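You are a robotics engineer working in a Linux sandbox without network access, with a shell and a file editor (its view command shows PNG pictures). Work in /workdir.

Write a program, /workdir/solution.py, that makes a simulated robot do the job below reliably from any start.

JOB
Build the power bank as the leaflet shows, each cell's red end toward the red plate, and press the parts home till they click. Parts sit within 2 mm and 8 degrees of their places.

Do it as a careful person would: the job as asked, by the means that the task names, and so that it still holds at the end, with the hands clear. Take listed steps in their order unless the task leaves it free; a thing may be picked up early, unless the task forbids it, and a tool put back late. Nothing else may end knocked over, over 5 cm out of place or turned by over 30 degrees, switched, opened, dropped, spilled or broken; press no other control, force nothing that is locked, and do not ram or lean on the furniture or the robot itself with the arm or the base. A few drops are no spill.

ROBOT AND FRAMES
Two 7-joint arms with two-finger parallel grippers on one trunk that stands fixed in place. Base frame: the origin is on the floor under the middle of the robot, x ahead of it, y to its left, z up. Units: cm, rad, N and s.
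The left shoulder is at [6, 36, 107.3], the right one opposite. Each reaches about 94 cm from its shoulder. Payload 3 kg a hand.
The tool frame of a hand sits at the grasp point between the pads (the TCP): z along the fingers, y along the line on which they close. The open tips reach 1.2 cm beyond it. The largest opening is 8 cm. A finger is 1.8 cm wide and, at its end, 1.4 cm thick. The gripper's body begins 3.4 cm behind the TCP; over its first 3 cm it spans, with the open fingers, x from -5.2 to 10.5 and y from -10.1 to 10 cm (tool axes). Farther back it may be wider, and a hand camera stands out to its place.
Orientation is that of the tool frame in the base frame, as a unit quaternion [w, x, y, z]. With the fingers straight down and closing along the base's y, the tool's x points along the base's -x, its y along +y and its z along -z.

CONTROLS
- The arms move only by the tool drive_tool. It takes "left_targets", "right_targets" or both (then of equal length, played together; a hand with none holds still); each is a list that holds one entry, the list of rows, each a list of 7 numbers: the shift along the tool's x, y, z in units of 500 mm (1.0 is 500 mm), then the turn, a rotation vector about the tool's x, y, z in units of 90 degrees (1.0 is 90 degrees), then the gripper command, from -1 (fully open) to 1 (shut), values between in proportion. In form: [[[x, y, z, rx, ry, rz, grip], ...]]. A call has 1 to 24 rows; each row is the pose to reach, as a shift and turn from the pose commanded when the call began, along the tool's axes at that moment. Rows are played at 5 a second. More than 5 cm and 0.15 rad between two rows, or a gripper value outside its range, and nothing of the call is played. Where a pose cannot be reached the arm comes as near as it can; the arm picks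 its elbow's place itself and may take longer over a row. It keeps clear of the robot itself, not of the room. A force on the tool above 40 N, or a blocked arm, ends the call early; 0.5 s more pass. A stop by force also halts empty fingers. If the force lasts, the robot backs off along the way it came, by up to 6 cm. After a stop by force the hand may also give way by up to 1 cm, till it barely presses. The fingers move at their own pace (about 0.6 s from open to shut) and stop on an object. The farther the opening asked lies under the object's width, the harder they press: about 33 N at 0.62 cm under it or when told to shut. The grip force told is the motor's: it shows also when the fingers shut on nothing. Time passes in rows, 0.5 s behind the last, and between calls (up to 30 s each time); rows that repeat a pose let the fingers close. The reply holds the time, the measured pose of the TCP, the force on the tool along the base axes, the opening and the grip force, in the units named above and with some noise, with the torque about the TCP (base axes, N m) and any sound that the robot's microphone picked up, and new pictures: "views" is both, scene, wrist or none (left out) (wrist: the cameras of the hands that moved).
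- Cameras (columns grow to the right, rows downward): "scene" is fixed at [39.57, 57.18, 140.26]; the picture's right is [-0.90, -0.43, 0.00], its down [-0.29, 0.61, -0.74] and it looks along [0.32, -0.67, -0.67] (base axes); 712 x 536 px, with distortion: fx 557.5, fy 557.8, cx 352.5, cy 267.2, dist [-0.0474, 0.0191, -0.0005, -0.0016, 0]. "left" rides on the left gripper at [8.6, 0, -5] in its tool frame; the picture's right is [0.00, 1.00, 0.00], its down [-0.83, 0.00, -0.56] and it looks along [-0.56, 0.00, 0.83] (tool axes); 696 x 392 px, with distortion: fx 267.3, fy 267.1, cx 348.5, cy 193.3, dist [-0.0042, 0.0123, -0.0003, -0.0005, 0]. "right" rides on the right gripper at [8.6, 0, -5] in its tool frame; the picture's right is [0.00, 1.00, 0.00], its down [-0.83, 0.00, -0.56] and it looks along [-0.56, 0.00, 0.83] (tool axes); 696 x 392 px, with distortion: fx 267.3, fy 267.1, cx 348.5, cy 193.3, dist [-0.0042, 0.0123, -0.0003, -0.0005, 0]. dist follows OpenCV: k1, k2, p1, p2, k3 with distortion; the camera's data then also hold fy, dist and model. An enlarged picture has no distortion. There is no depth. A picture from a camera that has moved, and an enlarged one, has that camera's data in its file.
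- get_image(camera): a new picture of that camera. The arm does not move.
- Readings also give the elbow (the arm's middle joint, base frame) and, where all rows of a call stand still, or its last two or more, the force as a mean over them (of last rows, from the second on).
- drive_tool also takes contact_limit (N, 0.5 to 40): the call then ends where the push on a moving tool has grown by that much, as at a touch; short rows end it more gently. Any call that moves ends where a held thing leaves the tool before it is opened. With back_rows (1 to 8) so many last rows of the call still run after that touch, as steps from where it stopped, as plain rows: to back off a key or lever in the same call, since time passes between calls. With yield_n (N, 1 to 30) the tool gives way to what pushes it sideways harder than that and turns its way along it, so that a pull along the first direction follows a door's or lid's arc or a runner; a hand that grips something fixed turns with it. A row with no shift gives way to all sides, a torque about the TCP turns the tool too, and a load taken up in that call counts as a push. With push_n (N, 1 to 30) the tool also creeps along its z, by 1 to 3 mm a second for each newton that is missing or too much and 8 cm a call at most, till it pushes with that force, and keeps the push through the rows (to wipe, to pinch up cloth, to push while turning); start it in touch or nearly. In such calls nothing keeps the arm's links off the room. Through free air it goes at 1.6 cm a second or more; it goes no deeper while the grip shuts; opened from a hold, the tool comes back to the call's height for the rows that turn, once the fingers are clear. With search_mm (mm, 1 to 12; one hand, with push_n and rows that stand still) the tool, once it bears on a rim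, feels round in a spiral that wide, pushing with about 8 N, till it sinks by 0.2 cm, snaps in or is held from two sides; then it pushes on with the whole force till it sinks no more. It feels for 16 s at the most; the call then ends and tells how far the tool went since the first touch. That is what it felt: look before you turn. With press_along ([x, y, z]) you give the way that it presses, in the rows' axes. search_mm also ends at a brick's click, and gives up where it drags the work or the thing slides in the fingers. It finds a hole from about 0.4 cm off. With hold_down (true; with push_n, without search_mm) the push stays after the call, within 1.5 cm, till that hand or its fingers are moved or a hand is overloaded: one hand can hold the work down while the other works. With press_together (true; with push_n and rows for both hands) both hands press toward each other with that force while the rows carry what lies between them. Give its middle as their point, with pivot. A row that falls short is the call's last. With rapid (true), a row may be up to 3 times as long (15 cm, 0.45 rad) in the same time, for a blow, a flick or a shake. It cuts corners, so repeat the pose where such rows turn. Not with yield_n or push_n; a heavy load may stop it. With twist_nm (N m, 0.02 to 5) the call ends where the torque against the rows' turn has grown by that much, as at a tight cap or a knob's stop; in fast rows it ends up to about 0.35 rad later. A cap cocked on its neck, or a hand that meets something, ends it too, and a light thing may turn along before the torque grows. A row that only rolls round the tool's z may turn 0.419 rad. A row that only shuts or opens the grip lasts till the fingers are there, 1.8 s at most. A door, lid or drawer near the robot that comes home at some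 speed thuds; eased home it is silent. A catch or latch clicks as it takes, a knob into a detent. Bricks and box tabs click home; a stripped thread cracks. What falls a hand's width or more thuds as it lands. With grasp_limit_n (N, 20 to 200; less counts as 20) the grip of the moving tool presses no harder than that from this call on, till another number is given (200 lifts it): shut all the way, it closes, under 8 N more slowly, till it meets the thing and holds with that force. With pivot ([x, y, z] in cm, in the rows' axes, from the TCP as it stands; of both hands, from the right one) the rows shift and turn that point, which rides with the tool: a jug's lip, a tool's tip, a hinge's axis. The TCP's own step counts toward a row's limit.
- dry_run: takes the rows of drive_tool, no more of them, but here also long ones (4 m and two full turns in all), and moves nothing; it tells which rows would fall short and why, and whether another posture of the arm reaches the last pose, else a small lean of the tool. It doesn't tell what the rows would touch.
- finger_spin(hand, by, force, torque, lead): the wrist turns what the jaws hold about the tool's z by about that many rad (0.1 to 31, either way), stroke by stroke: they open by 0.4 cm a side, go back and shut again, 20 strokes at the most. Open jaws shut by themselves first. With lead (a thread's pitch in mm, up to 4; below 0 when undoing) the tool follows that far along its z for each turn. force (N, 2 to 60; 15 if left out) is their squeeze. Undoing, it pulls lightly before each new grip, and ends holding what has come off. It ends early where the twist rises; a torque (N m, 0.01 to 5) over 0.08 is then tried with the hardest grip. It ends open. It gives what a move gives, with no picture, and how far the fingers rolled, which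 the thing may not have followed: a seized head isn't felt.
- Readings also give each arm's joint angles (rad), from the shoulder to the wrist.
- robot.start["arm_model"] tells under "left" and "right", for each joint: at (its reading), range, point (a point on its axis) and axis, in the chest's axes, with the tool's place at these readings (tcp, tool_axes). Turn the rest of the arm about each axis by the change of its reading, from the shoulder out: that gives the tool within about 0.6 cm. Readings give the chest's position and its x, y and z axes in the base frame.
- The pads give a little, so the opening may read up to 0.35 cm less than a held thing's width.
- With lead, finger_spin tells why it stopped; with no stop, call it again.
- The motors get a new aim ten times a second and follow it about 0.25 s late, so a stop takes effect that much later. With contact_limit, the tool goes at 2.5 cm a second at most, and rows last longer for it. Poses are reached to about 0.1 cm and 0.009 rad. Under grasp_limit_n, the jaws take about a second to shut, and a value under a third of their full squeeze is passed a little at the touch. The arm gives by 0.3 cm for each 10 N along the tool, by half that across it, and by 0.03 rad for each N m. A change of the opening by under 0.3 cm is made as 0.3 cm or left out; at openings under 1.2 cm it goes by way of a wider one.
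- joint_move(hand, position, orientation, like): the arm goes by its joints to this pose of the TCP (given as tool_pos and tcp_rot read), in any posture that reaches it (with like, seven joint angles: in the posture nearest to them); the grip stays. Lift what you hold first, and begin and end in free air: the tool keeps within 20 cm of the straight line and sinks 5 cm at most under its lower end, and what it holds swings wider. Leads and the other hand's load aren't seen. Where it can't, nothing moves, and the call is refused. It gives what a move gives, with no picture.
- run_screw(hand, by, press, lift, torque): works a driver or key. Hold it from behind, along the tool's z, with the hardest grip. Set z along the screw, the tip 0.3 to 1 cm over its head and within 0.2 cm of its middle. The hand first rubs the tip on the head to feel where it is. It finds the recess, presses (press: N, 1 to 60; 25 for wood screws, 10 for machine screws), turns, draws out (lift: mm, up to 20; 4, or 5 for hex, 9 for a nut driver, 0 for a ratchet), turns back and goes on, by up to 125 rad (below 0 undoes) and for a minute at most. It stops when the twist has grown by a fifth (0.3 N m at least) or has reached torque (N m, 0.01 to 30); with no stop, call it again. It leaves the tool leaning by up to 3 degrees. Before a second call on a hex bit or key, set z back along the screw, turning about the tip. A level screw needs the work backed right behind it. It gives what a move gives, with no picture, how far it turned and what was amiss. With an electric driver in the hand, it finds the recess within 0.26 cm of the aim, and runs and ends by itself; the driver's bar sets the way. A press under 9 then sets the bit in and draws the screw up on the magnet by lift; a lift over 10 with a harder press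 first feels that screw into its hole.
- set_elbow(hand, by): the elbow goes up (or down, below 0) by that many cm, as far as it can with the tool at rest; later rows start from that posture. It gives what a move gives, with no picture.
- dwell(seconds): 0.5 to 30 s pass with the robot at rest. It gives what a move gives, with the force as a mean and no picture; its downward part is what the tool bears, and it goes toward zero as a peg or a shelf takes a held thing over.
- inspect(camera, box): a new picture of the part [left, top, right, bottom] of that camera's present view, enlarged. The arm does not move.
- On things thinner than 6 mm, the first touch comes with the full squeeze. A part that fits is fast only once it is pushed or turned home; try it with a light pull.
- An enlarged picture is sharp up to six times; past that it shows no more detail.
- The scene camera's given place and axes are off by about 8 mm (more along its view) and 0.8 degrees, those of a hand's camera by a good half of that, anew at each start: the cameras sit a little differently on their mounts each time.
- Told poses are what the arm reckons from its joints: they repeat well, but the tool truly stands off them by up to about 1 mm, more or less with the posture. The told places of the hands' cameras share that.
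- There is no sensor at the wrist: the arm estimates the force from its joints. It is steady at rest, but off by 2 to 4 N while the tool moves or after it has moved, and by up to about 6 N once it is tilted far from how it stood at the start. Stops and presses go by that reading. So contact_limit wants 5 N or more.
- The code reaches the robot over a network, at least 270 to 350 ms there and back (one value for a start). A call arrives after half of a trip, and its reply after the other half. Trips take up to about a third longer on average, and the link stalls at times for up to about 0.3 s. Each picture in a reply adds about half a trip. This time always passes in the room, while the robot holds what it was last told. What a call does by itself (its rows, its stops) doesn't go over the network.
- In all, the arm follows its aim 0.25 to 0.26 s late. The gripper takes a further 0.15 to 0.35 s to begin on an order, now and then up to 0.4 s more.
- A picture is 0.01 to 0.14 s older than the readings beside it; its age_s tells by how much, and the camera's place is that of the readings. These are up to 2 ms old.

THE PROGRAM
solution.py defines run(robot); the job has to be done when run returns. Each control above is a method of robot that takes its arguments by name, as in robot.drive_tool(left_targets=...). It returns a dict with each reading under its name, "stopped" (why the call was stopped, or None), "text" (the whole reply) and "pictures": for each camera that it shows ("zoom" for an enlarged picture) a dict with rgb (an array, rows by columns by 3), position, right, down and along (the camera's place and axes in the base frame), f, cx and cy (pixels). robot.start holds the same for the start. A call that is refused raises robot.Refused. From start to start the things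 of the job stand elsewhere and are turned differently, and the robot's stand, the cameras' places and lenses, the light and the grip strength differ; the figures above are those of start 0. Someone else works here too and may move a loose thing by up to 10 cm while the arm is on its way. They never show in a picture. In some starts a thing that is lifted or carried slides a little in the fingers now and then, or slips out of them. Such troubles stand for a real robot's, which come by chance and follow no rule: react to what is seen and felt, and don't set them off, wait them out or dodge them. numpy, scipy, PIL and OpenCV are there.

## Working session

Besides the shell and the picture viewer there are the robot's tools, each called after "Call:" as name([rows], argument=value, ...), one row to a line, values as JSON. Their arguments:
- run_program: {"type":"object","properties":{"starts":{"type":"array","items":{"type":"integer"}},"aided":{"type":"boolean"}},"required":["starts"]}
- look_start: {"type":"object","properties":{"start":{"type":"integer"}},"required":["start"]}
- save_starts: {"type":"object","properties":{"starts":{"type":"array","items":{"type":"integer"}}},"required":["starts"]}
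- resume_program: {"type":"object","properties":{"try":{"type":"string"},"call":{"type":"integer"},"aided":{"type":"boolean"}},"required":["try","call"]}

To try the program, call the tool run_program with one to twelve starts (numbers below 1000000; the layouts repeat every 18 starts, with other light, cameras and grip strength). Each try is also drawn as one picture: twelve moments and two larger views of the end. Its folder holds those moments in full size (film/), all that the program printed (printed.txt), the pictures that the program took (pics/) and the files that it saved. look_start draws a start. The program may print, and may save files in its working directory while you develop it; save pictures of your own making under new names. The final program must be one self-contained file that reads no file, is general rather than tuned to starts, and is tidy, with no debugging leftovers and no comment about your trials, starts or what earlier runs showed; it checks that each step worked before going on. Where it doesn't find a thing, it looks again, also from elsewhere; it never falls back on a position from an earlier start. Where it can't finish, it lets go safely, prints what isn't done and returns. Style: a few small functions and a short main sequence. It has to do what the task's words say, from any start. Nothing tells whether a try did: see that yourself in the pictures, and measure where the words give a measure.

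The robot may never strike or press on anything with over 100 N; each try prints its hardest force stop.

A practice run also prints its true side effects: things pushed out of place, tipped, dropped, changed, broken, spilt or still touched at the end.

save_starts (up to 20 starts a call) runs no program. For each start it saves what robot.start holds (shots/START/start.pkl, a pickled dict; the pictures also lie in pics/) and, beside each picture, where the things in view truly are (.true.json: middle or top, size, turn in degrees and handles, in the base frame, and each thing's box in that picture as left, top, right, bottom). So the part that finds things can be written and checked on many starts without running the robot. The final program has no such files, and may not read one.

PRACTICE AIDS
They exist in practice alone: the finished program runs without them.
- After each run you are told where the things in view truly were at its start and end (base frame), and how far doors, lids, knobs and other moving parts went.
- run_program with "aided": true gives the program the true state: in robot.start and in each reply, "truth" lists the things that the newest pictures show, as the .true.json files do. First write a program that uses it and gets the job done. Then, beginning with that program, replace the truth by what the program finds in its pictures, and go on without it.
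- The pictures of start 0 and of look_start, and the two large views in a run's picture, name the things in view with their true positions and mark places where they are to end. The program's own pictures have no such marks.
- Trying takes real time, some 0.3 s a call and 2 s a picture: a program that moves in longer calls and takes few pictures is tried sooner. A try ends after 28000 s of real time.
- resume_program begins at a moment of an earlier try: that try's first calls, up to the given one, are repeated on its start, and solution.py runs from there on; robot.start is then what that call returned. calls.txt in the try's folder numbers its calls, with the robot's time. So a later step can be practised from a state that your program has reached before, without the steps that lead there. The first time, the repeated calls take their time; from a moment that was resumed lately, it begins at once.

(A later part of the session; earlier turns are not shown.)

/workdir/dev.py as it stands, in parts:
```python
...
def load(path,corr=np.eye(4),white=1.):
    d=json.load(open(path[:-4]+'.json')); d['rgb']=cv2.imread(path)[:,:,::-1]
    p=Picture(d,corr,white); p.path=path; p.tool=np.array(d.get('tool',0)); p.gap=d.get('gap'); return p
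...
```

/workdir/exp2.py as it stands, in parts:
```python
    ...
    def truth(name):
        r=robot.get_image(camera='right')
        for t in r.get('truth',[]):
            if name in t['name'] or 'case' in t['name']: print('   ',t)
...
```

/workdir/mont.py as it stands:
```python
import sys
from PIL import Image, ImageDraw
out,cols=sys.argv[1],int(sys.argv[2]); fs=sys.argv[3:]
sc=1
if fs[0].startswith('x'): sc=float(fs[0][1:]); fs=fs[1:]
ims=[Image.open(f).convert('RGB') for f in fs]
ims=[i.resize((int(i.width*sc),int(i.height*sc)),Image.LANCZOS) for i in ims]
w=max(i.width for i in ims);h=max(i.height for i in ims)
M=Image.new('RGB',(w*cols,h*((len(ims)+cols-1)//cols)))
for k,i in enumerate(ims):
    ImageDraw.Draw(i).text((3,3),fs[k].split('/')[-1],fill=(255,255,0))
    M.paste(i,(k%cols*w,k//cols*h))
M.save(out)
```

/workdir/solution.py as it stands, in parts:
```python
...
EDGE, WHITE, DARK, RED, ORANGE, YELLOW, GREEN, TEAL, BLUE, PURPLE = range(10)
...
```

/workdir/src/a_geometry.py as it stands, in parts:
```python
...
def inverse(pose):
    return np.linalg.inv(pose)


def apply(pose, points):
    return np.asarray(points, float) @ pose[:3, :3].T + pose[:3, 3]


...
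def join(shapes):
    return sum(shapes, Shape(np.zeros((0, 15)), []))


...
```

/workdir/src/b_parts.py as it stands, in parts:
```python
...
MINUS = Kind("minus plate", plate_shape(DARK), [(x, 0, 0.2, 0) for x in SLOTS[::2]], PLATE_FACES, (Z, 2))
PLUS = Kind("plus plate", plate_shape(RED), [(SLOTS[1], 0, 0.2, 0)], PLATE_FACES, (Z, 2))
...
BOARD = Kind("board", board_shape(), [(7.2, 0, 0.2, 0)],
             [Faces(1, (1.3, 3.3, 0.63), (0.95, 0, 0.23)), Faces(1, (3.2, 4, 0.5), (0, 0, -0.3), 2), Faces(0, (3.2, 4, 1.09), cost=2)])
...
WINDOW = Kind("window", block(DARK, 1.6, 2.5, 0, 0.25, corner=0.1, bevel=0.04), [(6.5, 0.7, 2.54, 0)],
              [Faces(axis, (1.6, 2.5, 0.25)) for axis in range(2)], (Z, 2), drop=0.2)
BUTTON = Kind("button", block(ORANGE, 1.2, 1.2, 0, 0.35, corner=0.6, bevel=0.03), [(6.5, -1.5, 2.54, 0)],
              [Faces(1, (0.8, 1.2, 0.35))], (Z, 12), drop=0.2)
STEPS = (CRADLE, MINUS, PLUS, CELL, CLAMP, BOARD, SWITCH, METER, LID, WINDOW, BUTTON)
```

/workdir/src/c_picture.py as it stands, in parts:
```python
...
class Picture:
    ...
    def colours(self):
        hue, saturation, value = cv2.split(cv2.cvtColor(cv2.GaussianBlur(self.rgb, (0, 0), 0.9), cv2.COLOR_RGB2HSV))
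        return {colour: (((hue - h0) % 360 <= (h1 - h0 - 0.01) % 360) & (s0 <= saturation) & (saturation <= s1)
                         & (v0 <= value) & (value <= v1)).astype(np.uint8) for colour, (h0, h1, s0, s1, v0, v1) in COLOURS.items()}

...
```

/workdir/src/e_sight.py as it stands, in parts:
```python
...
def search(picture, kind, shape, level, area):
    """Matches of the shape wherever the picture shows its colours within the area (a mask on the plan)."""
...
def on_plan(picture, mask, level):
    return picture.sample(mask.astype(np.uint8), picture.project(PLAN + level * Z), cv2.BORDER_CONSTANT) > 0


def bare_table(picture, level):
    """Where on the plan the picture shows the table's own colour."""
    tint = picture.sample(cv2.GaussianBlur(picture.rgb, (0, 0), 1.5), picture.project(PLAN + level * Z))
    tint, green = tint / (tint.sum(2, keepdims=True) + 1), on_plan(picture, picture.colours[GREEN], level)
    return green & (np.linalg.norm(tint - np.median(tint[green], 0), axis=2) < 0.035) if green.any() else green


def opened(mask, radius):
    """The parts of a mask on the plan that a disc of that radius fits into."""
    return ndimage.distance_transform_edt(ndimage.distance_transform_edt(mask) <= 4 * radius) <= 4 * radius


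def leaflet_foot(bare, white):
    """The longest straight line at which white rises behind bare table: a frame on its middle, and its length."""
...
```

```bash
cd /workdir && cat src/c_picture.py src/d_arm.py src/e_sight.py
```

```text
# ---------------------------------------------------------------- pictures and matching

# Hue (degrees, from and to), saturation and brightness of each colour.
COLOURS = {WHITE: (0, 360, 0, 0.22, 90, 999), DARK: (0, 360, 0, 0.45, 0, 125), RED: (330, 18, 0.3, 1, 35, 999),
           ORANGE: (5, 34, 0.4, 1, 50, 999), YELLOW: (28, 66, 0.45, 1, 40, 999), GREEN: (95, 185, 0.15, 1, 20, 999),
           TEAL: (165, 205, 0.3, 1, 30, 999), BLUE: (205, 240, 0.42, 1, 30, 999), PURPLE: (242, 295, 0.22, 1, 30, 999)}
WAYS = np.arange(8) * PI / 8


def mosaic(tiles):
    """Joins enlargements that were taken from one place at one zoom, and evens out their brightness."""
    centres = np.array([[tile["cx"], tile["cy"]] for tile in tiles])
    corners = np.round(centres.max(0) - centres).astype(int)
    rgb = np.zeros((*corners.max(0)[::-1] + tiles[0]["rgb"].shape[:2], 3), np.float32)
    for tile, (left, top) in zip(tiles, corners):
        place = rgb[top:top + tile["rgb"].shape[0], left:left + tile["rgb"].shape[1]]
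        gain = np.sqrt((place.sum() + 1) / (tile["rgb"][place > 0].sum() + 1))
        rgb /= gain
        place[:] = tile["rgb"] * gain
    return {**tiles[-1], "rgb": rgb, "cx": centres[:, 0].max(), "cy": centres[:, 1].max()}


class Picture:
    """A hand camera's picture; correction is the camera's offset from its told pose, white its colour cast."""

    def __init__(self, data, correction=np.eye(4), white=1.0):
        self.rgb = np.asarray(data["rgb"] / white, np.float32)
        self.focal, self.centre = data["f"], np.array([data["cx"], data["cy"]])
        self.told = shift(*data["position"])
        self.told[:3, :3] = Rotation.from_matrix(np.array([data["right"], data["down"], data["along"]]).T).as_matrix()
        self.pose = self.told @ correction
        self.smooth = cv2.GaussianBlur(20 * np.sqrt(self.rgb + 15), (0, 0), 0.9)
        self.grain = 0.15 + np.median(np.linalg.norm(np.gradient(self.smooth[::3], axis=1), axis=2))
        self.spread = {}

    @cached_property
    def colours(self):
        hue, saturation, value = cv2.split(cv2.cvtColor(cv2.GaussianBlur(self.rgb, (0, 0), 0.9), cv2.COLOR_RGB2HSV))
        return {colour: (((hue - h0) % 360 <= (h1 - h0 - 0.01) % 360) & (s0 <= saturation) & (saturation <= s1)
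                         & (v0 <= value) & (value <= v1)).astype(np.uint8) for colour, (h0, h1, s0, s1, v0, v1) in COLOURS.items()}

    @cached_property
    def ridges(self):
        """For eight directions, how clear an edge lies across them (0 to 100)."""
        down, right = np.gradient(self.smooth / self.grain, axis=(0, 1))
        xx, xy, yy = (np.einsum("ijk,ijk->ij", a, b) for a, b in ((right, right), (right, down), (down, down)))
        across = (1.5 * np.cos(2 * way) * (xx - yy) + 3 * np.sin(2 * way) * xy - (xx + yy) / 2 for way in WAYS)
        return [(100 * clarity(np.sqrt(np.maximum(each, 0)))).astype(np.uint8) for each in across]

    def widened(self, radius):
        """The ridges, each spread by about that many pixels."""
        if radius not in self.spread:
            self.spread[radius] = [cv2.blur(cv2.dilate(each, np.ones((2 * radius + 1,) * 2)), (2 * radius + 1,) * 2) for each in self.ridges]
        return self.spread[radius]

    def pixels(self, points):
        """Pixels of points given in the camera's frame."""
        return points[..., :2] / np.maximum(points[..., 2:], 0.1) * self.focal + self.centre

    def project(self, points):
        return self.pixels((points - self.pose[:3, 3]) @ self.pose[:3, :3])

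    def scale(self, point):
        """Pixels to the cm at that point."""
        return self.focal / max((point - self.pose[:3, 3]) @ self.pose[:3, 2], 3)

    def on_level(self, pixels, level):
        """Where the rays through these pixels meet a level plane."""
        flat = (np.asarray(pixels, float) - self.centre) / self.focal
        rays = np.concatenate([flat, np.ones_like(flat[..., :1])], -1) @ self.pose[:3, :3].T
        return self.pose[:3, 3] + rays * (level - self.pose[2, 3]) / np.minimum(rays[..., 2:], -1e-3)

    def inside(self, pixels, margin=3):
        return ((pixels > margin) & (pixels < np.array(self.rgb.shape[1::-1]) - 1 - margin)).all(-1)

    def sample(self, image, pixels, border=cv2.BORDER_REPLICATE):
        grid = pixels.reshape(len(pixels), -1, 2).astype(np.float32)
        return cv2.remap(image, grid, None, cv2.INTER_LINEAR, borderMode=border).reshape(pixels.shape[:-1] + image.shape[2:])


def clarity(contrast):
    """0 for a contrast within the picture's grain, up to 1 for a plain edge."""
    return np.clip(1 - 1.8 / np.maximum(contrast, 0.1), 0, 0.8) / 0.8


class Edges:
    """The visible edge points of a shape in a picture, with the picture's contrast across each of them."""

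    def __init__(self, picture, shape, in_camera, reach, cover=None, most=900):
        eye = inverse(in_camera)[:3, 3]
        points, tangents, outline = shape.painted(EDGE).seen_from(eye)
        keep = np.flatnonzero(picture.inside(picture.pixels(apply(in_camera, points))))
        keep = keep[::1 + len(keep) // most]
        if cover is not None:
            keep = keep[~cover.hides(apply(in_camera, points[keep]), np.zeros(3))]
        self.picture, self.points, self.outline, self.reach = picture, points[keep], outline[keep], int(reach)
        self.pixels = picture.pixels(apply(in_camera, self.points))
        along = unit(picture.pixels(apply(in_camera, self.points + 0.01 * tangents[keep])) - self.pixels)
        self.normals = along[:, ::-1] * [1, -1]
        self.contrast = np.zeros((0, 2 * self.reach + 3))
        if len(keep):
            line = self.pixels[:, None] + np.arange(-self.reach - 2, self.reach + 3)[:, None] * self.normals[:, None]
            strips = [picture.sample(picture.smooth, line + side * along[:, None]) for side in (-3, -1.5, 0, 1.5, 3)]
            profile = np.mean(strips, 0)
            across = np.linalg.norm(profile[:, 2:] - profile[:, :-2], axis=2) / 2
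            lengthwise = np.linalg.norm(strips[-1] - strips[0], axis=2)[:, 1:-1] / 6
            self.contrast = np.sqrt(np.maximum(across ** 2 - 2 * lengthwise ** 2, 0)) / picture.grain

    def offsets(self, in_camera):
        """How many pixels each point moves across its edge if the shape has that pose."""
        return ((self.picture.pixels(apply(in_camera, self.points)) - self.pixels) * self.normals).sum(1)

    def nearest(self):
        """For each point the offset of the likeliest edge in the picture, and a weight."""
        before, middle, after = self.contrast[:, :-2], self.contrast[:, 1:-1], self.contrast[:, 2:]
        steps = np.arange(-self.reach, self.reach + 1)
        peaks = (middle >= before) & (middle > after) & (middle > 1.8)
        merit = peaks * np.sqrt(middle) * np.exp(-(steps / self.reach) ** 2)
        best = np.arange(len(merit)), merit.argmax(1)
        bend = np.minimum(before[best] - 2 * middle[best] + after[best], -1e-6)
        weight = peaks[best] * np.minimum(middle[best] / 6, 1) * np.where(self.outline, 1, 0.6)
        return steps[best[1]] + np.clip((before[best] - after[best]) / (2 * bend), -0.5, 0.5), weight


def jacobian(function, at):
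    here = function(at)
    return here, np.array([(function(at + step) - here) / 1e-4 for step in 1e-4 * np.eye(len(at))]).T


def align(views, poses_of, leeway, reaches=(6, 4, 3, 2), start=None):
    """Finds the numbers for which poses_of(numbers) lays the shapes of the views on the edges of their pictures.

    A view is (picture, shape, cover); poses_of gives each shape's pose in its camera; leeway is each number's prior.
    """
    leeway = np.asarray(leeway, float)
    numbers = np.zeros(len(leeway)) if start is None else np.array(start, float)
    for reach in reaches:
        edges = [Edges(picture, shape, pose, reach, cover) for (picture, shape, cover), pose in zip(views, poses_of(numbers))]
        wanted, weight = np.hstack([each.nearest() for each in edges])
        _, slopes = jacobian(lambda at: np.hstack([e.offsets(pose) for e, pose in zip(edges, poses_of(at))]), numbers)
        step = np.zeros(len(numbers))
        for scale in np.geomspace(reach / 2, max(0.7, reach / 6), 6):
            trust = weight / (1 + ((slopes @ step - wanted) / scale) ** 2) ** 2 / 9
            step = np.linalg.solve(slopes.T * trust @ slopes + np.diag(leeway ** -2),
                                   slopes.T @ (trust * wanted) - numbers / leeway ** 2)
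        numbers = numbers + step
    return numbers



def refine(pictures, shape, pose, leeway, reach=0.3, covers=None):
    """The pose near the given one at which the shape fits the pictures; reach is how far off it may be."""
    most = np.clip(reach * pictures[-1].scale(pose[:3, 3]), 3, 40)
    reaches = np.geomspace(most, 2, 2 + int(2 * np.log(most))).round()
    views = list(zip(pictures, itertools.repeat(shape), covers or itertools.repeat(None)))
    return nudged(pose, align(views, lambda change: [inverse(each.pose) @ nudged(pose, change) for each in pictures], leeway, reaches))


def rate(picture, shape, pose, cover=None):
    """From 0 to 1, how well the picture shows the shape's edges and colours at that pose."""
    in_camera = inverse(picture.pose) @ pose
    edges, shares, weights = Edges(picture, shape, in_camera, 2, cover, most=400), [0.5], [1e-6]
    if len(edges.points) < 10:
        return 0.0
    for colour in shape.colours():
        points = apply(in_camera, shape.painted(colour, 150).seen_from(inverse(in_camera)[:3, 3])[0])
        pixels = picture.pixels(points if cover is None else points[~cover.hides(points, np.zeros(3))])
        if picture.inside(pixels).any():
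            shares.append(picture.sample(picture.colours[colour], pixels[picture.inside(pixels)]).mean())
            weights.append(np.sqrt(picture.inside(pixels).sum()))
    offsets, weight = edges.nearest()
    support = (weight > 0) * clarity(edges.contrast[:, 2:5].max(1)) ** 0.5 * np.exp(-(offsets / 1.8) ** 2)
    return np.average(support, weights=1 + edges.outline) * np.average(shares, weights=weights)


def stencil(picture, parts, pose, level):
    """Where on the level the shape's visible samples appear, in which layer each is looked up, and its weight."""
    eye, rows = apply(inverse(pose), picture.pose[:3, 3]), []
    for colour, part in parts.items():
        points, tangents, _ = part.seen_from(eye)
        pixels = picture.project(apply(pose, points))
        way = np.round(heading((picture.project(apply(pose, points + 0.01 * tangents)) - pixels).T) * 8 / PI + 4) % 8
        layer = way if colour == EDGE else 0 * way + 7 + colour
        rows.append(np.c_[picture.on_level(pixels, level)[:, :2], layer, np.full(len(way), max(len(way), 1) ** -0.5)])
    edges, spots = rows[0], np.vstack(rows[1:])
    edges[:, 3] *= 0.6 / edges[:, 3].sum(initial=1e-9)
    spots[:, 3] *= 0.4 / spots[:, 3].sum(initial=1e-9)
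    return np.vstack([edges, spots])


def scan(picture, shape, turns, centre, span, step):
    """Lays the shape, in each of these turns, on every place of a square; gives the best places as (score, pose)."""
    parts = {colour: shape.painted(colour, 140 if colour == EDGE else 50) for colour in [EDGE] + shape.colours()}
    half, rim = round(span / step), round(1.7 * np.linalg.norm(shape.cloud(), axis=1).max() / step) + 2
    level = centre[2] + turns[0][2, 3]
    ticks = np.arange(-half - rim, half + rim + 1) * step
    grid = picture.project(np.stack(np.meshgrid(centre[0] + ticks, centre[1] + ticks, level, indexing="ij"), -1)[:, :, 0])
    colours = [100 * picture.sample(picture.colours[colour], grid, cv2.BORDER_CONSTANT) for colour in COLOURS]
    widened = picture.widened(round(step * picture.scale(centre)))
    layers = np.array([picture.sample(each, grid, cv2.BORDER_CONSTANT) for each in widened] + colours, np.float32)
    windows = np.lib.stride_tricks.sliding_window_view(layers / 100, (2 * half + 1,) * 2, axis=(1, 2))
    scores = []
    for each in turns:
        rows = stencil(picture, parts, shift(*centre) @ each, level)
        x, y = np.clip(np.round((rows[:, :2] - centre[:2]) / step).astype(int) + rim, 0, 2 * rim).T
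        scores.append(np.tensordot(rows[:, 3].astype(np.float32), windows[rows[:, 2].astype(int), x, y], 1))
    found = [(score.max(), shift(*centre + np.r_[np.subtract(divmod(score.argmax(), len(score)), half) * step, 0]) @ each)
             for score, each in zip(scores, turns)]
    return sorted(found, key=lambda pair: -pair[0])


# ---------------------------------------------------------------- arms

DOWN = turn(PI * Y)
MOUNT = shift(8.6, 0, -5.1) @ turn(-0.6 * Y) @ turn(PI / 2 * Z)
FRAME = np.array([696, 390])


class Trouble(Exception):
    """A step did not work as planned."""


class Arm:
    def __init__(self, robot, name, side):
        self.robot, self.name, self.side, self.reply = robot, name, side, robot.start
        self.shoulder = np.add(robot.start["chest position"], (6, 36 * side, 0))
        self.lens = Picture(robot.get_image(camera=name)["pictures"][name])
        self.correction = np.eye(4)
        self.opening = float(self.read("finger_gap"))

    def read(self, key):
        return np.array(self.reply[f"{self.name}_{key}"], float)

    def pose(self):
        pose = shift(*self.read("tool_pos"))
        pose[:3, :3] = Rotation.from_quat(np.roll(self.read("tcp_rot"), -1)).as_matrix()
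        return pose

    def bearing(self, point):
        return heading(point - self.shoulder)

    def numbers(self, pose):
        """Position, lean from the vertical, and yaw within the wrist's range."""
        lean = unit(np.cross(-Z, pose[:3, 2])) * np.arccos(np.clip(-pose[2, 2], -1, 1))
        middle = self.bearing(apply(pose, -20 * Z)) - 0.785 * self.side
        yaw = heading((turn(-lean) @ pose @ DOWN)[:3, 0])
        return np.r_[pose[:3, 3], lean, middle + (yaw - middle + PI) % (2 * PI) - PI]

    def strain(self, pose):
        """How awkward a pose is for the arm; infinite beyond its reach."""
        flange = apply(pose, -20.7 * Z) - self.shoulder
        span = np.hypot(flange @ pose[:3, 2], np.linalg.norm(np.cross(flange, pose[:3, 2])) - 8.8)
        roll = abs(self.numbers(pose)[6] - heading(flange) + 0.785 * self.side)
        if not 23 < span < 70.3 or roll > 2.6:
            return np.inf
        return max(span - 62, 0, 34 - span) ** 2 / 20 + 0.2 * roll + 4 * max(roll - 2.1, 0)

    def line(self, start, goal, step=4.5):
        """Poses from start to goal, a row apart, slower toward both ends."""
        first, change = self.numbers(start), self.numbers(goal) - self.numbers(start)
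        rows = max(np.linalg.norm(change[:3]) / step, (np.linalg.norm(change[3:6]) + abs(change[6])) / 0.145)
        shares = np.cumsum([0.5, *[1] * int(rows), 0.5, 0.15])
        return [shift(*at[:3]) @ turn(at[3:6]) @ turn(at[6] * Z) @ DOWN for at in first + np.outer(shares / shares[-1], change)]

    def targets(self, start, poses):
        steps = inverse(start) @ np.array(poses)
        rows = [np.r_[step[:3, 3] / 50, rotvec(step) / (PI / 2), np.clip(1 - self.opening / 4, -1, 1)].tolist() for step in steps]
        return {self.name + "_targets": [rows]}

    def play(self, poses, rest=2, **options):
        """Drives through the poses and rests for some rows; tells whether it was stopped on the way."""
        poses = [self.pose()] + poses + poses[-1:] * rest
        for first in range(0, len(poses) - 1, 20):
            self.reply = self.robot.drive_tool(**self.targets(poses[first], poses[first + 1:first + 21]), **options)
            if "out of reach" in self.reply["text"]:
                raise Trouble(f"the {self.name} arm fell short")
            if self.reply["stopped"]:
                return True
        return False

    def move(self, goal, step=4.5, rest=2, **options):
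        return self.play(self.line(self.pose(), goal, step), rest, **options)

    def grip(self, opening):
        self.opening = opening
        self.play([self.pose()], rest=3)
        return self.read("finger_gap")

    def looking_at(self, point, distance, yaw, slant):
        """The tool's pose at which the camera looks at the point, slanted that much from the vertical."""
        camera = shift(*point) @ turn(yaw * Z) @ turn((PI - slant) * Y) @ turn(PI / 2 * Z) @ shift(z=-distance)
        return camera @ inverse(MOUNT)

    def photo(self, points, least_zoom=1.0):
        """An enlarged picture of these points, joined from several where one would be too coarse."""
        pixels = np.clip(self.lens.pixels(apply(inverse(self.pose() @ MOUNT @ self.correction), points)), 0, FRAME)
        middle, extent = (pixels.max(0) + pixels.min(0)) / 2, np.ptp(pixels, axis=0) + 20
        size = np.round(FRAME / np.clip(min(FRAME / extent), least_zoom, 6))
        tiles = []
        for offset in itertools.product(*map(spread, extent, 0.94 * size)):
            corner = np.clip(np.round(middle + offset - size / 2), 0, FRAME - size)
            tiles.append(self.robot.inspect(camera=self.name, box=[int(v) for v in (*corner, *corner + size)])["pictures"]["zoom"])
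        return Picture(mosaic(tiles), self.correction)


# ---------------------------------------------------------------- finding things

PLAN = np.stack(np.meshgrid(np.arange(22, 98, 0.25), np.arange(-56, 60, 0.25), 0.0, indexing="ij"), -1)[:, :, 0]
LOOSE = (0.5, 0.5, 0.4, 0.03, 0.03, 0.2)


@dataclass(eq=False)
class Thing:
    kind: Kind
    pose: np.ndarray
    score: float = 1.0

    @property
    def place(self):
        return self.pose[:3, 3]


def identify(pictures, kind, shape, foot, span, covers=None):
    """The best match of a shape that rests within span of the point foot."""
    step = 0.1 if kind.radius < 5 else 0.2
    guesses, tried, best = scan(pictures[0], shape, kind.rests, foot, span, step), [], Thing(kind, shift(*foot), 0.0)
    for score, pose in guesses:
        if len(tried) == 5 or score < max(0.6, guesses[0][0] - 0.08):
            break
        if all(np.linalg.norm(pose[:3] - (other @ twin)[:3]) > 0.7 for other in tried for twin in kind.twins):
            tried.append(pose)
            pose = refine(pictures[:1], shape, pose, LOOSE, 2.5 * step, covers)
            pose = refine(pictures, shape, pose, LOOSE, 0.35, covers) if pictures[1:] else pose
            score = np.mean([rate(picture, shape, pose, cover) for picture, cover in zip(pictures, covers or [None])])
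            best = max(best, Thing(kind, pose, score - 0.02 * (pose[2, 2] < 0.7)), key=lambda thing: thing.score)
    return best


def search(picture, kind, shape, level, area):
    """Matches of the shape wherever the picture shows its colours within the area (a mask on the plan)."""
    colours = [colour for colour in shape.colours() if colour not in (DARK, GREEN)] or [DARK]
    left = ndimage.binary_opening(area & (sum(on_plan(picture, picture.colours[colour], level + 0.6) for colour in colours) > 0),
                                  np.ones((1, 2)))
    found, span = [], 3.5 if kind.radius < 5 else 7
    while left.any():
        centre = PLAN[left][0]
        near = PLAN[left & (abs(PLAN - centre).max(2) <= 2 * span - 2)]
        centre = np.clip((near.min(0) + near.max(0)) / 2, centre - span + 1, centre + span - 1)
        left &= abs(PLAN - centre).max(2) > span - 0.5
        found.append(identify([picture], kind, shape, centre + level * Z, span))
    return found


def on_plan(picture, mask, level):
    return picture.sample(mask.astype(np.uint8), picture.project(PLAN + level * Z), cv2.BORDER_CONSTANT) > 0


def bare_table(picture, level):
    """Where on the plan the picture shows the table's own colour."""
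    tint = picture.sample(cv2.GaussianBlur(picture.rgb, (0, 0), 1.5), picture.project(PLAN + level * Z))
    tint, green = tint / (tint.sum(2, keepdims=True) + 1), on_plan(picture, picture.colours[GREEN], level)
    return green & (np.linalg.norm(tint - np.median(tint[green], 0), axis=2) < 0.035) if green.any() else green


def opened(mask, radius):
    """The parts of a mask on the plan that a disc of that radius fits into."""
    return ndimage.distance_transform_edt(ndimage.distance_transform_edt(mask) <= 4 * radius) <= 4 * radius


def leaflet_foot(bare, white):
    """The longest straight line at which white rises behind bare table: a frame on its middle, and its length."""
    points = PLAN[np.roll(bare, 5, 0) & white & ~np.roll(white, 1, 0)]
    best = np.zeros((0, 3)), 0.0
    for angle in spread(1.4, 0.01):
        local = apply(turn(-angle * Z), points)
        on_line = abs(local[::4, None, 0] - local[:, 0]) < 0.3
        best = max(best, (local[on_line[on_line.sum(1).argmax()]], angle), key=lambda line: len(line[0]))
    local, angle = best
    local = max(np.split(local := local[np.argsort(local[:, 1])], np.flatnonzero(np.diff(local[:, 1]) > 9) + 1), key=len)
    return turn(angle * Z) @ shift(local[:, 0].mean() - 0.7, (local[0, 1] + local[-1, 1]) / 2), np.ptp(local[:, 1])


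def fit_camera(fingers, tool, opening, pictures, case):
    """The camera's offset from its told pose, from a picture of the fingers and two of the case; also the case."""
    shape, upright = finger_shape(opening), shift(*-tool[:3, 3]) @ tool
    guesses = scan(fingers, shape, [shift(z=z) @ upright for z in sorted(spread(3, 0.2), key=abs)], tool[:3, 3], 1.6, 0.08)
    seen = max((refine([fingers], shape, pose, (1, 1, 1, 1e-4, 1e-4, 1e-4)) for _, pose in guesses[:5]),
               key=lambda pose: rate(fingers, shape, pose))
    offset = (inverse(fingers.told) @ tool @ inverse(seen) @ fingers.pose)[:3, 3]
    for picture in pictures:
        picture.pose = picture.told @ shift(*offset)
    case = identify(pictures[:1], CASE, CASE.shape, case.place - 0.4 * Z, 4).pose

    def poses(numbers):
        placed = tool, nudged(case, numbers[6:]), shift(*numbers[12:]) @ nudged(case, numbers[6:])
        return [inverse(each.told @ nudged(np.eye(4), numbers)) @ pose for each, pose in zip([fingers] + pictures, placed)]

    views = [(fingers, shape, None)] + [(picture, CASE.shape, None) for picture in pictures]
    leeway = [1] * 3 + [0.01] * 3 + [1] * 3 + [1e-3, 1e-3, 0.1] + [0.03] * 3
    case = shift(*case[:3, 3]) @ turn(heading(case[:3, 0]) * Z)
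    numbers = align(views, poses, leeway, (12, 10, 8, 6, 4, 3, 2, 2), np.r_[offset, np.zeros(12)])
    score = min(rate(picture, shape, picture.pose @ pose) for (picture, shape, _), pose in zip(views, poses(numbers)))
    return nudged(np.eye(4), numbers), Thing(CASE, nudged(case, numbers[6:]), score)
```

```bash
cd /workdir && cat dev.py collect.py t_cal.py
```

```text
import os
os.environ['OMP_NUM_THREADS']='1';os.environ['OPENBLAS_NUM_THREADS']='1'
import json,glob,os
for f in sorted(glob.glob('/workdir/src/[a-z]_*.py')): exec(open(f).read())
np.set_printoptions(precision=3,suppress=True,linewidth=170)
def load(path,corr=np.eye(4),white=1.):
    d=json.load(open(path[:-4]+'.json')); d['rgb']=cv2.imread(path)[:,:,::-1]
    p=Picture(d,corr,white); p.path=path; p.tool=np.array(d.get('tool',0)); p.gap=d.get('gap'); return p
def draw(pic,items,scale=1,gain=1.0):
    im=np.clip(255*(pic.rgb/255)**(1/gain),0,255).astype(np.uint8)[:,:,::-1].copy()
    im=cv2.resize(im,None,fx=scale,fy=scale,interpolation=cv2.INTER_CUBIC)
    for shape,T,*cover in items:
        e=Edges(pic,shape,T,2,cover[0] if cover else None,most=3000)
        if not len(e.points): continue
        o,w=e.nearest()
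        for u,oo,ww in zip(e.pixels,o,w):
            c=(0,255,0) if ww>0 and abs(oo)<1 else ((0,255,255) if ww>0 else (255,0,255))
            q=np.round((u+.5)*scale-.5).astype(int); cv2.rectangle(im,tuple(q.tolist()),tuple((q+(scale>1)).tolist()),c,-1)
    return im
def montage(ims,cols,path):
    h=max(i.shape[0] for i in ims);w=max(i.shape[1] for i in ims)
    M=np.zeros((h*((len(ims)+cols-1)//cols),w*cols,3),np.uint8)
    for k,i in enumerate(ims): M[k//cols*h:k//cols*h+i.shape[0],k%cols*w:k%cols*w+i.shape[1]]=i
    cv2.imwrite(path,M)

import json,time
def keep(name,pic,arm):
    cv2.imwrite(name+'.png',np.clip(pic.rgb+.5,0,255).astype(np.uint8)[:,:,::-1])
    T=pic.told
    json.dump(dict(position=T[:3,3].tolist(),right=T[:3,0].tolist(),down=T[:3,1].tolist(),along=T[:3,2].tolist(),f=pic.focal[0],fy=pic.focal[1],cx=pic.centre[0],cy=pic.centre[1],tool=arm.pose().tolist(),gap=float(arm.read('finger_gap'))),open(name+'.json','w'))
def run(robot):
    t0=time.time()
    case=[t for t in robot.start['truth'] if 'case' in t['name']][0]
    json.dump(robot.start['truth'],open('truth.json','w'))
    C=shift(*case['centre'])@turn(Z*np.radians(case['yaw']))
    arms=[Arm(robot,'left',1),Arm(robot,'right',-1)]
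    home=lambda a:shift(36,48*a.side,106)@DOWN
    for a in arms: a.move(home(a))
    for a in arms:
        for k,(x,d,sl) in enumerate(((52,39,.18),(76,39,.38))):
            t=time.time(); ts=a.reply['time_s']
            a.move(a.looking_at((x,18*a.side,74),d,0,sl),rest=4)
            0 and print('move real',round(time.time()-t,2),'sim',round(a.reply['time_s']-ts,1),a.read('joint angles'))
            a.lens.pose=a.pose()@MOUNT
            t=time.time()
            keep(f'{a.name}_s{k}',a.photo(a.lens.on_level([[100,10],[596,280]],74),2.5),a)
            keep(f'{a.name}_w{k}',a.photo(a.lens.on_level([[0,0],[696,390]],74)),a)
            0 and print('5 photos real',round(time.time()-t,2))
        a.opening=8
        for k,d in enumerate((36,20)):
            a.move(a.looking_at(C[:3,3],d,a.bearing(C[:3,3]),.7)@turn(-Y*.1),rest=5)
            keep(f'{a.name}_c{k}',a.photo(apply(C,CASE.cloud)),a)
        a.grip(2.5); a.grip(2.5)
        keep(f'{a.name}_f',a.photo(apply(a.pose(),finger_shape(2.5).cloud())),a)
        a.opening=8
        a.move(home(a))
    print('real',time.time()-t0)
from dev import *
import time,pickle
R=sorted(glob.glob('runs/01[12]_start*')); out={}; ims=[]; E=[]
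for r in R:
    tr=json.load(open(r+'/truth.json')); c=[t for t in tr if 'case' in t['name']][0]
    P=[]
    for a in('left','right'):
        t0=time.time()
        f=load(f'{r}/{a}_f.png'); Q=[load(f'{r}/{a}_c{k}.png') for k in(1,0)]
        corr,C=fit_camera(f,f.tool,f.gap,Q,Thing(CASE,shift(*c['centre'])@shift(.5,-.5,.5)))
        p=Q[0];p.pose=p.told@corr
        px=p.sample(p.rgb,p.project(apply(C.pose,paint(1,17,4,-.1).samples[:,:3]))); w=np.median(px/px.mean(1,keepdims=True),0)
        E.append([*(C.place-c['centre']),C.score,time.time()-t0])
        out[r,a]=corr,w,C.pose
        P+=[load(f'{r}/{a}_s{k}.png',corr,w) for k in(0,1)]
    z=C.place[2]-.4
    bare=np.any([bare_table(p,z) for p in P],0); white=np.any([on_plan(p,p.colours[WHITE],z) for p in P],0); dark=np.any([on_plan(p,p.colours[DARK],z+.2) for p in P],0)&~bare
    T,L=leaflet_foot(bare,white)
    im=np.zeros(bare.shape+(3,),np.uint8); im[white]=200; im[bare]=(0,140,0); im[opened(dark,3.5)]=(160,60,60)
    q=((apply(T,[[0,-L/2,0],[0,L/2,0]])-PLAN[0,0])*4)[:,1::-1].astype(int); cv2.line(im,tuple(q[0]),tuple(q[1]),(0,0,255),1)
    cv2.putText(im,f'{r[-2:]} {L:.0f}',(5,20),0,.7,(0,255,255),2); ims.append(im)
print(np.percentile(E,[0,10,50,90,100],axis=0))
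pickle.dump(out,open('cal.pkl','wb')); montage(ims,4,'pics/p1.png')
```

```bash
cd /workdir && cat runs/011_start38/left_s0.json; echo; cat runs/011_start38/truth.json | python3 -c "
import json,sys
for t in json.load(sys.stdin): print({k:v for k,v in t.items() if k not in ('box','boxes')})"; python3 mont.py pics/p1.png 2 x0.6 runs/011_start38/{left,right}_s1.png runs/011_start38/{left,right}_s0.png
```

```text
{"position": [44.9, 18.02, 112.3], "right": [0.0018023262210539355, 0.9999975654332396, 0.0012730859305139924], "down": [0.9835739901791987, -0.0020025108341661206, 0.18049430958711316], "along": [0.1804964195300353, 0.0009268645815967841, -0.9835752047804402], "f": 666.5, "fy": 666.5, "cx": 667.6, "cy": 481.7, "tool": [[-0.9152027064156476, 0.0008232746949937105, -0.40299296319942124, 50.79], [-0.0008232746949937105, 0.999992007041796, 0.00391255304077108, 18.03], [0.40299296319942124, 0.00391255304077108, -0.9151947134574439, 104.1], [0.0, 0.0, 0.0, 1.0]], "gap": 7.99}
{'name': 'power bank case', 'centre': [59.7, -0.3, 75.2], 'size': [18.4, 5.0, 0.8], 'yaw': 103.0, 'tilt': 0, 'foot_top_z': [74.8, 75.6]}
{'name': 'minus plate', 'centre': [68.5, 24.0, 76.2], 'size': [0.2, 4.3, 1.9], 'yaw': -84.0, 'tilt': 0, 'foot_top_z': [75.2, 77.1]}
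{'name': 'plus plate', 'centre': [68.9, 19.8, 76.2], 'size': [0.2, 4.3, 1.9], 'yaw': -84.0, 'tilt': 0, 'foot_top_z': [75.2, 77.1]}
{'name': 'minus plate', 'centre': [69.3, 15.7, 76.2], 'size': [0.2, 4.3, 1.9], 'yaw': -84.0, 'tilt': 0, 'foot_top_z': [75.2, 77.1]}
{'name': 'cell cradle', 'centre': [77.4, -3.0, 75.3], 'size': [4.0, 4.5, 1.1], 'yaw': -75.0, 'tilt': 0, 'foot_top_z': [74.8, 75.9]}
{'name': 'lithium cell', 'centre': [49.3, 33.1, 75.7], 'size': [6.5, 1.8, 1.8], 'yaw': 72.0, 'tilt': 0, 'foot_top_z': [74.8, 76.6]}
{'name': 'lithium cell', 'centre': [61.2, 31.9, 75.7], 'size': [6.5, 1.8, 1.8], 'yaw': -41.0, 'tilt': 0, 'foot_top_z': [74.8, 76.6]}
{'name': 'cell cradle', 'centre': [51.5, 1.8, 75.3], 'size': [4.0, 4.5, 1.1], 'yaw': 6.0, 'tilt': 0, 'foot_top_z': [74.8, 75.9]}
{'name': 'lithium cell', 'centre': [60.7, 24.6, 76.1], 'size': [6.5, 1.8, 1.8], 'yaw': -25.0, 'tilt': 0, 'foot_top_z': [75.2, 77.0]}
{'name': 'lithium cell', 'centre': [47.9, 9.0, 75.9], 'size': [6.5, 1.8, 1.8], 'yaw': 63.0, 'tilt': 5, 'foot_top_z': [74.8, 77.1]}
{'name': 'control board', 'centre': [60.1, -18.9, 76.5], 'size': [3.2, 4.0, 1.1], 'yaw': -83.0, 'tilt': 0, 'foot_top_z': [75.9, 77.0]}
{'name': 'cell clamp', 'centre': [77.2, 7.6, 75.4], 'size': [1.4, 4.5, 1.1], 'yaw': 21.0, 'tilt': 0, 'foot_top_z': [74.8, 75.9]}
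{'name': 'cell clamp', 'centre': [70.4, -0.5, 75.4], 'size': [1.4, 4.5, 1.1], 'yaw': -147.0, 'tilt': 0, 'foot_top_z': [74.8, 75.9]}
{'name': 'charge meter', 'centre': [67.5, -6.1, 75.5], 'size': [1.3, 2.2, 1.6], 'yaw': 13.0, 'tilt': 90, 'foot_top_z': [74.8, 76.1]}
{'name': 'switch block', 'centre': [79.0, -23.6, 75.3], 'size': [1.0, 1.0, 1.6], 'yaw': -165.0, 'tilt': 90, 'foot_top_z': [74.8, 75.8]}
{'name': 'power bank lid', 'centre': [49.4, -13.9, 75.7], 'size': [18.4, 5.0, 1.8], 'yaw': -75.0, 'tilt': 0, 'foot_top_z': [74.8, 76.6]}
```

View /workdir/pics/p1.png

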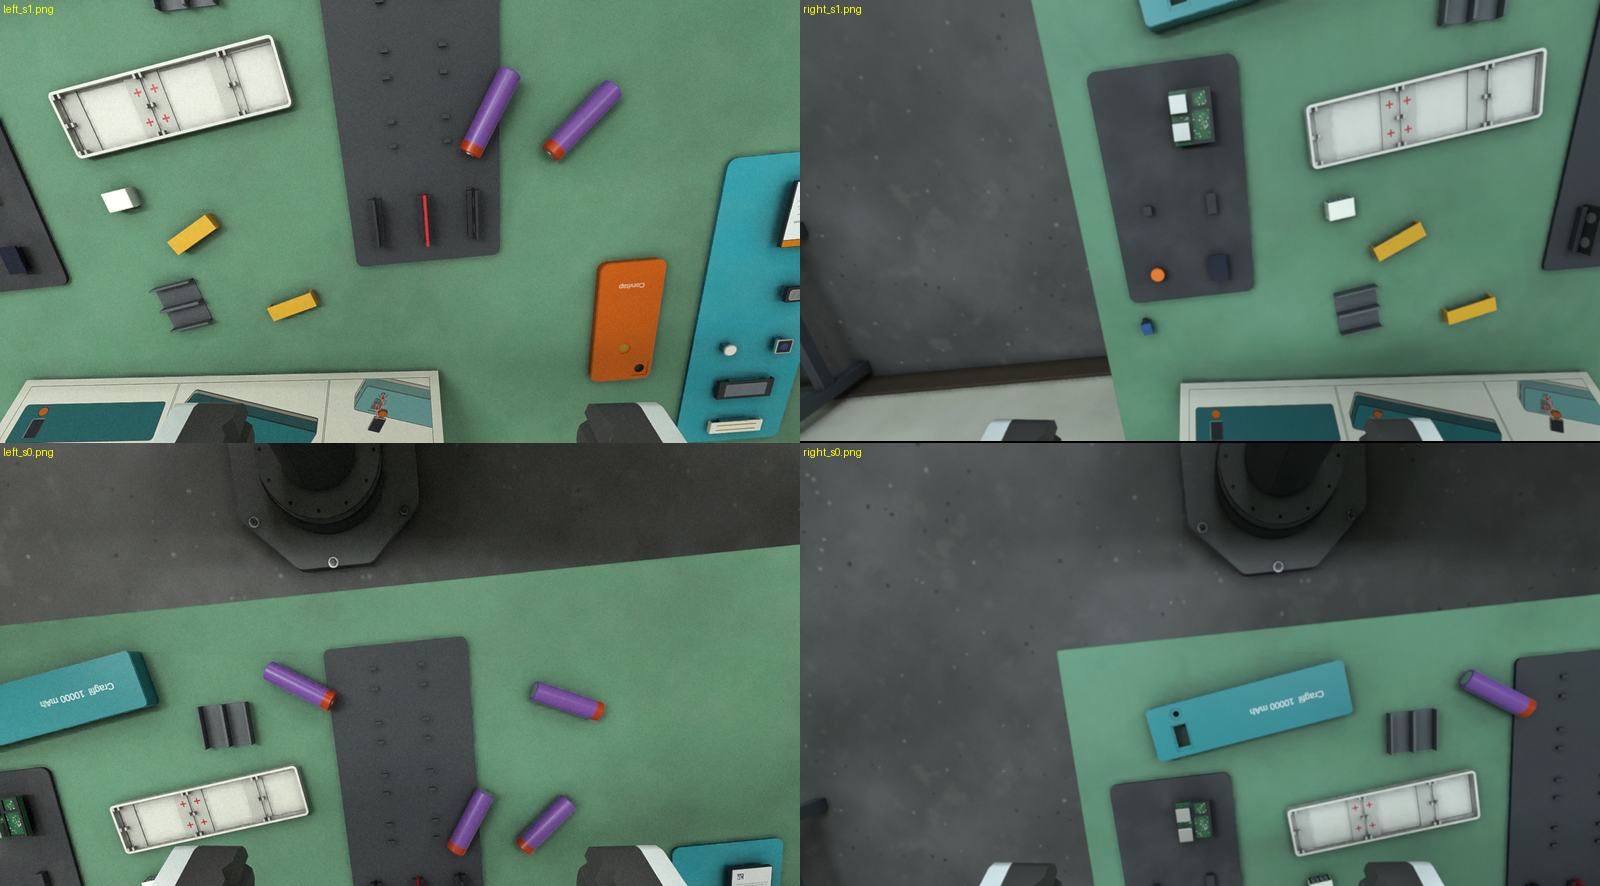

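```bash
cd /workdir && cat > t_sur.py <<'EOF'
from dev import *
import time,pickle,sys
from multiprocessing import Pool
R=sorted(glob.glob('runs/01[12]_start*')); cal=pickle.load(open('cal.pkl','rb'))
NAMES={'cradle':'cell cradle','cell':'lithium cell','clamp':'cell clamp','board':'control board','switch':'switch block','meter':'charge meter','lid':'power bank lid','case':'power bank case'}
def one(r):
    tr=json.load(open(r+'/truth.json'))
    P=[load(f'{r}/{a}_s{k}.png',*cal[r,a][:2]) for a in('left','right') for k in(0,1)]
    z=cal[r,'left'][2][2,3]-.4
    bare=np.any([bare_table(p,z) for p in P],0); white=np.any([on_plan(p,p.colours[WHITE],z) for p in P],0)
    T,L=leaflet_foot(bare,white)
    hull=cv2.fillConvexPoly(np.zeros(bare.shape,np.uint8),cv2.convexHull(cv2.findNonZero(opened(bare,1).astype(np.uint8))),1)>0
    loc=apply(inverse(T),PLAN); area=hull&~((loc[...,0]>-.3)&(abs(loc[...,1])<L/2+1+loc[...,0]*.5))
    rows=[]
    for kind in STEPS:
        t0=time.time()
        for n,p in enumerate(P):
            lv=z+(1.1 if kind in(BOARD,WINDOW,BUTTON) else .4 if kind in (MINUS,PLUS) else 0)
            for th in search(p,kind,kind.shape,lv,area):
                if th.score>0:
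                    c=[t['centre'] for t in tr if t['name']==NAMES.get(kind.name,kind.name)]
                    d=np.linalg.norm(np.array(c)-th.place,axis=1) if c else np.array([-1.])
                    rows.append((r,kind.name,n,th.pose,th.score,d.min(),d.argmin()))
        print(r[-2:],kind.name,round(time.time()-t0,1),' '.join(f'{x[4]:.2f}'+(f'#{x[6]}' if 0<=x[5]<.9 else '?' if x[5]<0 else f'!{x[5]:.0f}') for x in sorted([x for x in rows if x[1]==kind.name],key=lambda x:-x[4])[:12]),flush=True)
    return rows
if __name__=='__main__':
    sel=[r for r in R if not sys.argv[1:] or r[-2:] in sys.argv[1:]]
    with Pool(2) as p: out=sum(p.map(one,sel,1),[])
    pickle.dump(out,open('sur.pkl','wb'))
EOF
time python3 t_sur.py 38 39 | sort
```

```text
38 board 10.1 0.72#0 0.72#0 0.58#0 0.46!30 0.46!41 0.41!53 0.41!38 0.41!16 0.40!40 0.40!20 0.40!21 0.40!18
38 button 0.8 0.91? 0.65? 0.64? 0.56? 0.54? 0.49? 0.46? 0.41? 0.40? 0.39? 0.38? 0.38?
38 cell 1.3 0.90#1 0.90#2 0.90#2 0.89#2 0.89#2 0.88#3 0.88#3 0.83#3 0.80#0 0.80#0 0.79#1 0.62#3
38 clamp 0.6 0.94#1 0.92#0 0.82#0 0.79#1
38 cradle 18.0 0.91#0 0.85#1 0.85#1 0.84#0 0.80#1 0.60#0 0.58!2 0.53!22 0.52!22 0.52!13 0.52!13 0.49#1
38 lid 1.3 0.80#0 0.80#0 0.68#0 0.64!1 0.44!3 0.43!66 0.42!3 0.40!67 0.34!72
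38 meter 7.4 0.81#0 0.81#0 0.66!14 0.66!16 0.63!10 0.63!5 0.60!13 0.59!13 0.59!14 0.59!14 0.57!14 0.57!11
38 minus plate 22.0 0.90!20 0.89!20 0.85#1 0.85#1 0.85#1 0.83!18 0.81!18 0.80!30 0.79#0 0.79#0 0.79#0 0.79#0
38 plus plate 1.0 0.92#0 0.89#0 0.13!20 0.11!13 0.09!22 0.07!22 0.00!23
38 switch 0.2 0.71#0 0.15!78
38 window 18.1 0.86? 0.83? 0.82? 0.82? 0.78? 0.78? 0.77? 0.77? 0.76? 0.76? 0.76? 0.74?
39 board 4.4 0.82#0 0.54#0 0.51!18 0.44!6 0.40!18 0.38!17 0.35!12 0.32!17 0.30!14 0.30!24 0.30!25 0.30!28
39 button 1.0 0.96? 0.91? 0.53? 0.52? 0.51? 0.51? 0.50? 0.43? 0.41? 0.32? 0.30? 0.30?
39 cell 1.8 0.87#1 0.86#0 0.86#0 0.86#0 0.86#1 0.84#3 0.84#3 0.82#2 0.82#2 0.82#1 0.82#3 0.82#1
39 clamp 0.6 0.92#0 0.91#1 0.91#0 0.88#1 0.78#1 0.48#1
39 cradle 19.7 0.86#0 0.86#0 0.84#1 0.83#1 0.55!15 0.50!9 0.46!19 0.46!2 0.45!26 0.43!14 0.43!14 0.42!49
39 lid 0.8 0.76#0 0.76#0 0.65!1 0.57#0 0.40!71 0.37!75 0.29!71
39 meter 3.9 0.91#0 0.77#0 0.65!27 0.63!22 0.62!26 0.61!17 0.60!22 0.59!22 0.59!22 0.58!23 0.57!18 0.57!20
39 minus plate 22.4 0.88!21 0.87#1 0.84!4 0.84#0 0.83!9 0.83!20 0.82!21 0.81!17 0.81#1 0.80#1 0.79!6 0.78!46
39 plus plate 1.2 0.74#0 0.73#0 0.15!15 0.10!14 0.05!24 0.05!16 0.04!21 0.03!15 0.03!22
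39 switch 0.3 0.68#0 0.61#0 0.31!8 0.20!81
39 window 17.5 0.89? 0.89? 0.88? 0.87? 0.86? 0.82? 0.79? 0.79? 0.77? 0.76? 0.75? 0.74?
real	1m22.190s
user	2m33.964s
sys	0m0.724s
```

```bash
cd /workdir && sed -i 's/for kind in STEPS:/for kind in [k for k in STEPS if k not in (MINUS,WINDOW,CRADLE)]:/' t_sur.py && time python3 t_sur.py | sort -k2,2 -k1,1 > sur.txt; python3 - <<'EOF'
import pickle,numpy as np
S=pickle.load(open('/workdir/sur.pkl','rb'))
runs=sorted({s[0] for s in S})
for k,n in (('plus plate',1),('cell',4),('clamp',2),('board',1),('switch',1),('meter',1),('lid',1)):
    o=[]
    for r in runs:
        rows=[s for s in S if s[0]==r and s[1]==k]
        tp=min(max([s[4] for s in rows if s[5]<.9 and s[6]==i],default=0) for i in range(n)); fp=max([s[4] for s in rows if s[5]>2.5],default=0)
        o.append(f'{tp*100:2.0f}/{fp*100:2.0f}')
    print(f'{k:10}',' '.join(o))
print('button    ',' '.join('/'.join(f'{x*100:2.0f}' for x in sorted([s[4] for s in S if s[0]==r and s[1]=='button'])[::-1][:3]) for r in runs))
EOF
```

```text
plus plate 92/13 74/15 99/62 90/37 58/31 67/42 69/43 65/43 84/38 90/16 88/34 68/34 63/36 86/38 94/48 97/33 82/41 95/14
cell       80/ 0 82/ 0 82/15 84/ 0 80/ 0 89/ 0 78/ 0 91/ 0 75/ 0 88/ 0 88/ 0 74/ 0 85/ 0 85/ 0 87/ 0 87/ 7 87/ 0 76/ 0
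clamp      92/ 0 91/ 0 90/ 0 92/ 0 85/ 0 80/ 0 88/ 0 86/ 0 87/ 0 86/ 0 93/13 88/ 0 89/ 0 88/ 0 88/ 0 85/ 0 90/ 0 82/ 0
board      72/46 82/51 75/61 75/57 66/51 64/51 58/56 57/58 76/62 76/54 80/46 74/58 58/61 78/56 73/61 69/47 72/56 77/51
switch     71/15 68/31 77/ 0 72/ 0 89/ 0 81/17 67/ 0 73/16 84/ 2 67/20 79/ 0 93/ 0 75/ 0 73/ 0 82/17 91/12 91/ 0 78/ 0
meter      81/66 91/65 86/73 93/74 92/75 96/68 97/68 85/70 86/81 95/76 82/67 86/62 92/76 93/70  0/67 82/84 67/69 87/72
lid        80/44 76/40 86/44 87/43 88/56 89/39 89/34 86/40 87/46 89/40 89/40 86/50 88/24 88/63 70/39 89/45 77/43 86/46
button     91/65/64 96/91/53 94/81/46 96/91/44 94/56/55 95/87/39 93/93/92 88/53/36 98/96/92 88/81/61 84/43/43 92/51/44 99/91/61 97/90/44 95/84/62 95/89/55 94/67/63 89/41/29
real	3m31.335s
user	6m55.085s
sys	0m1.491s
```

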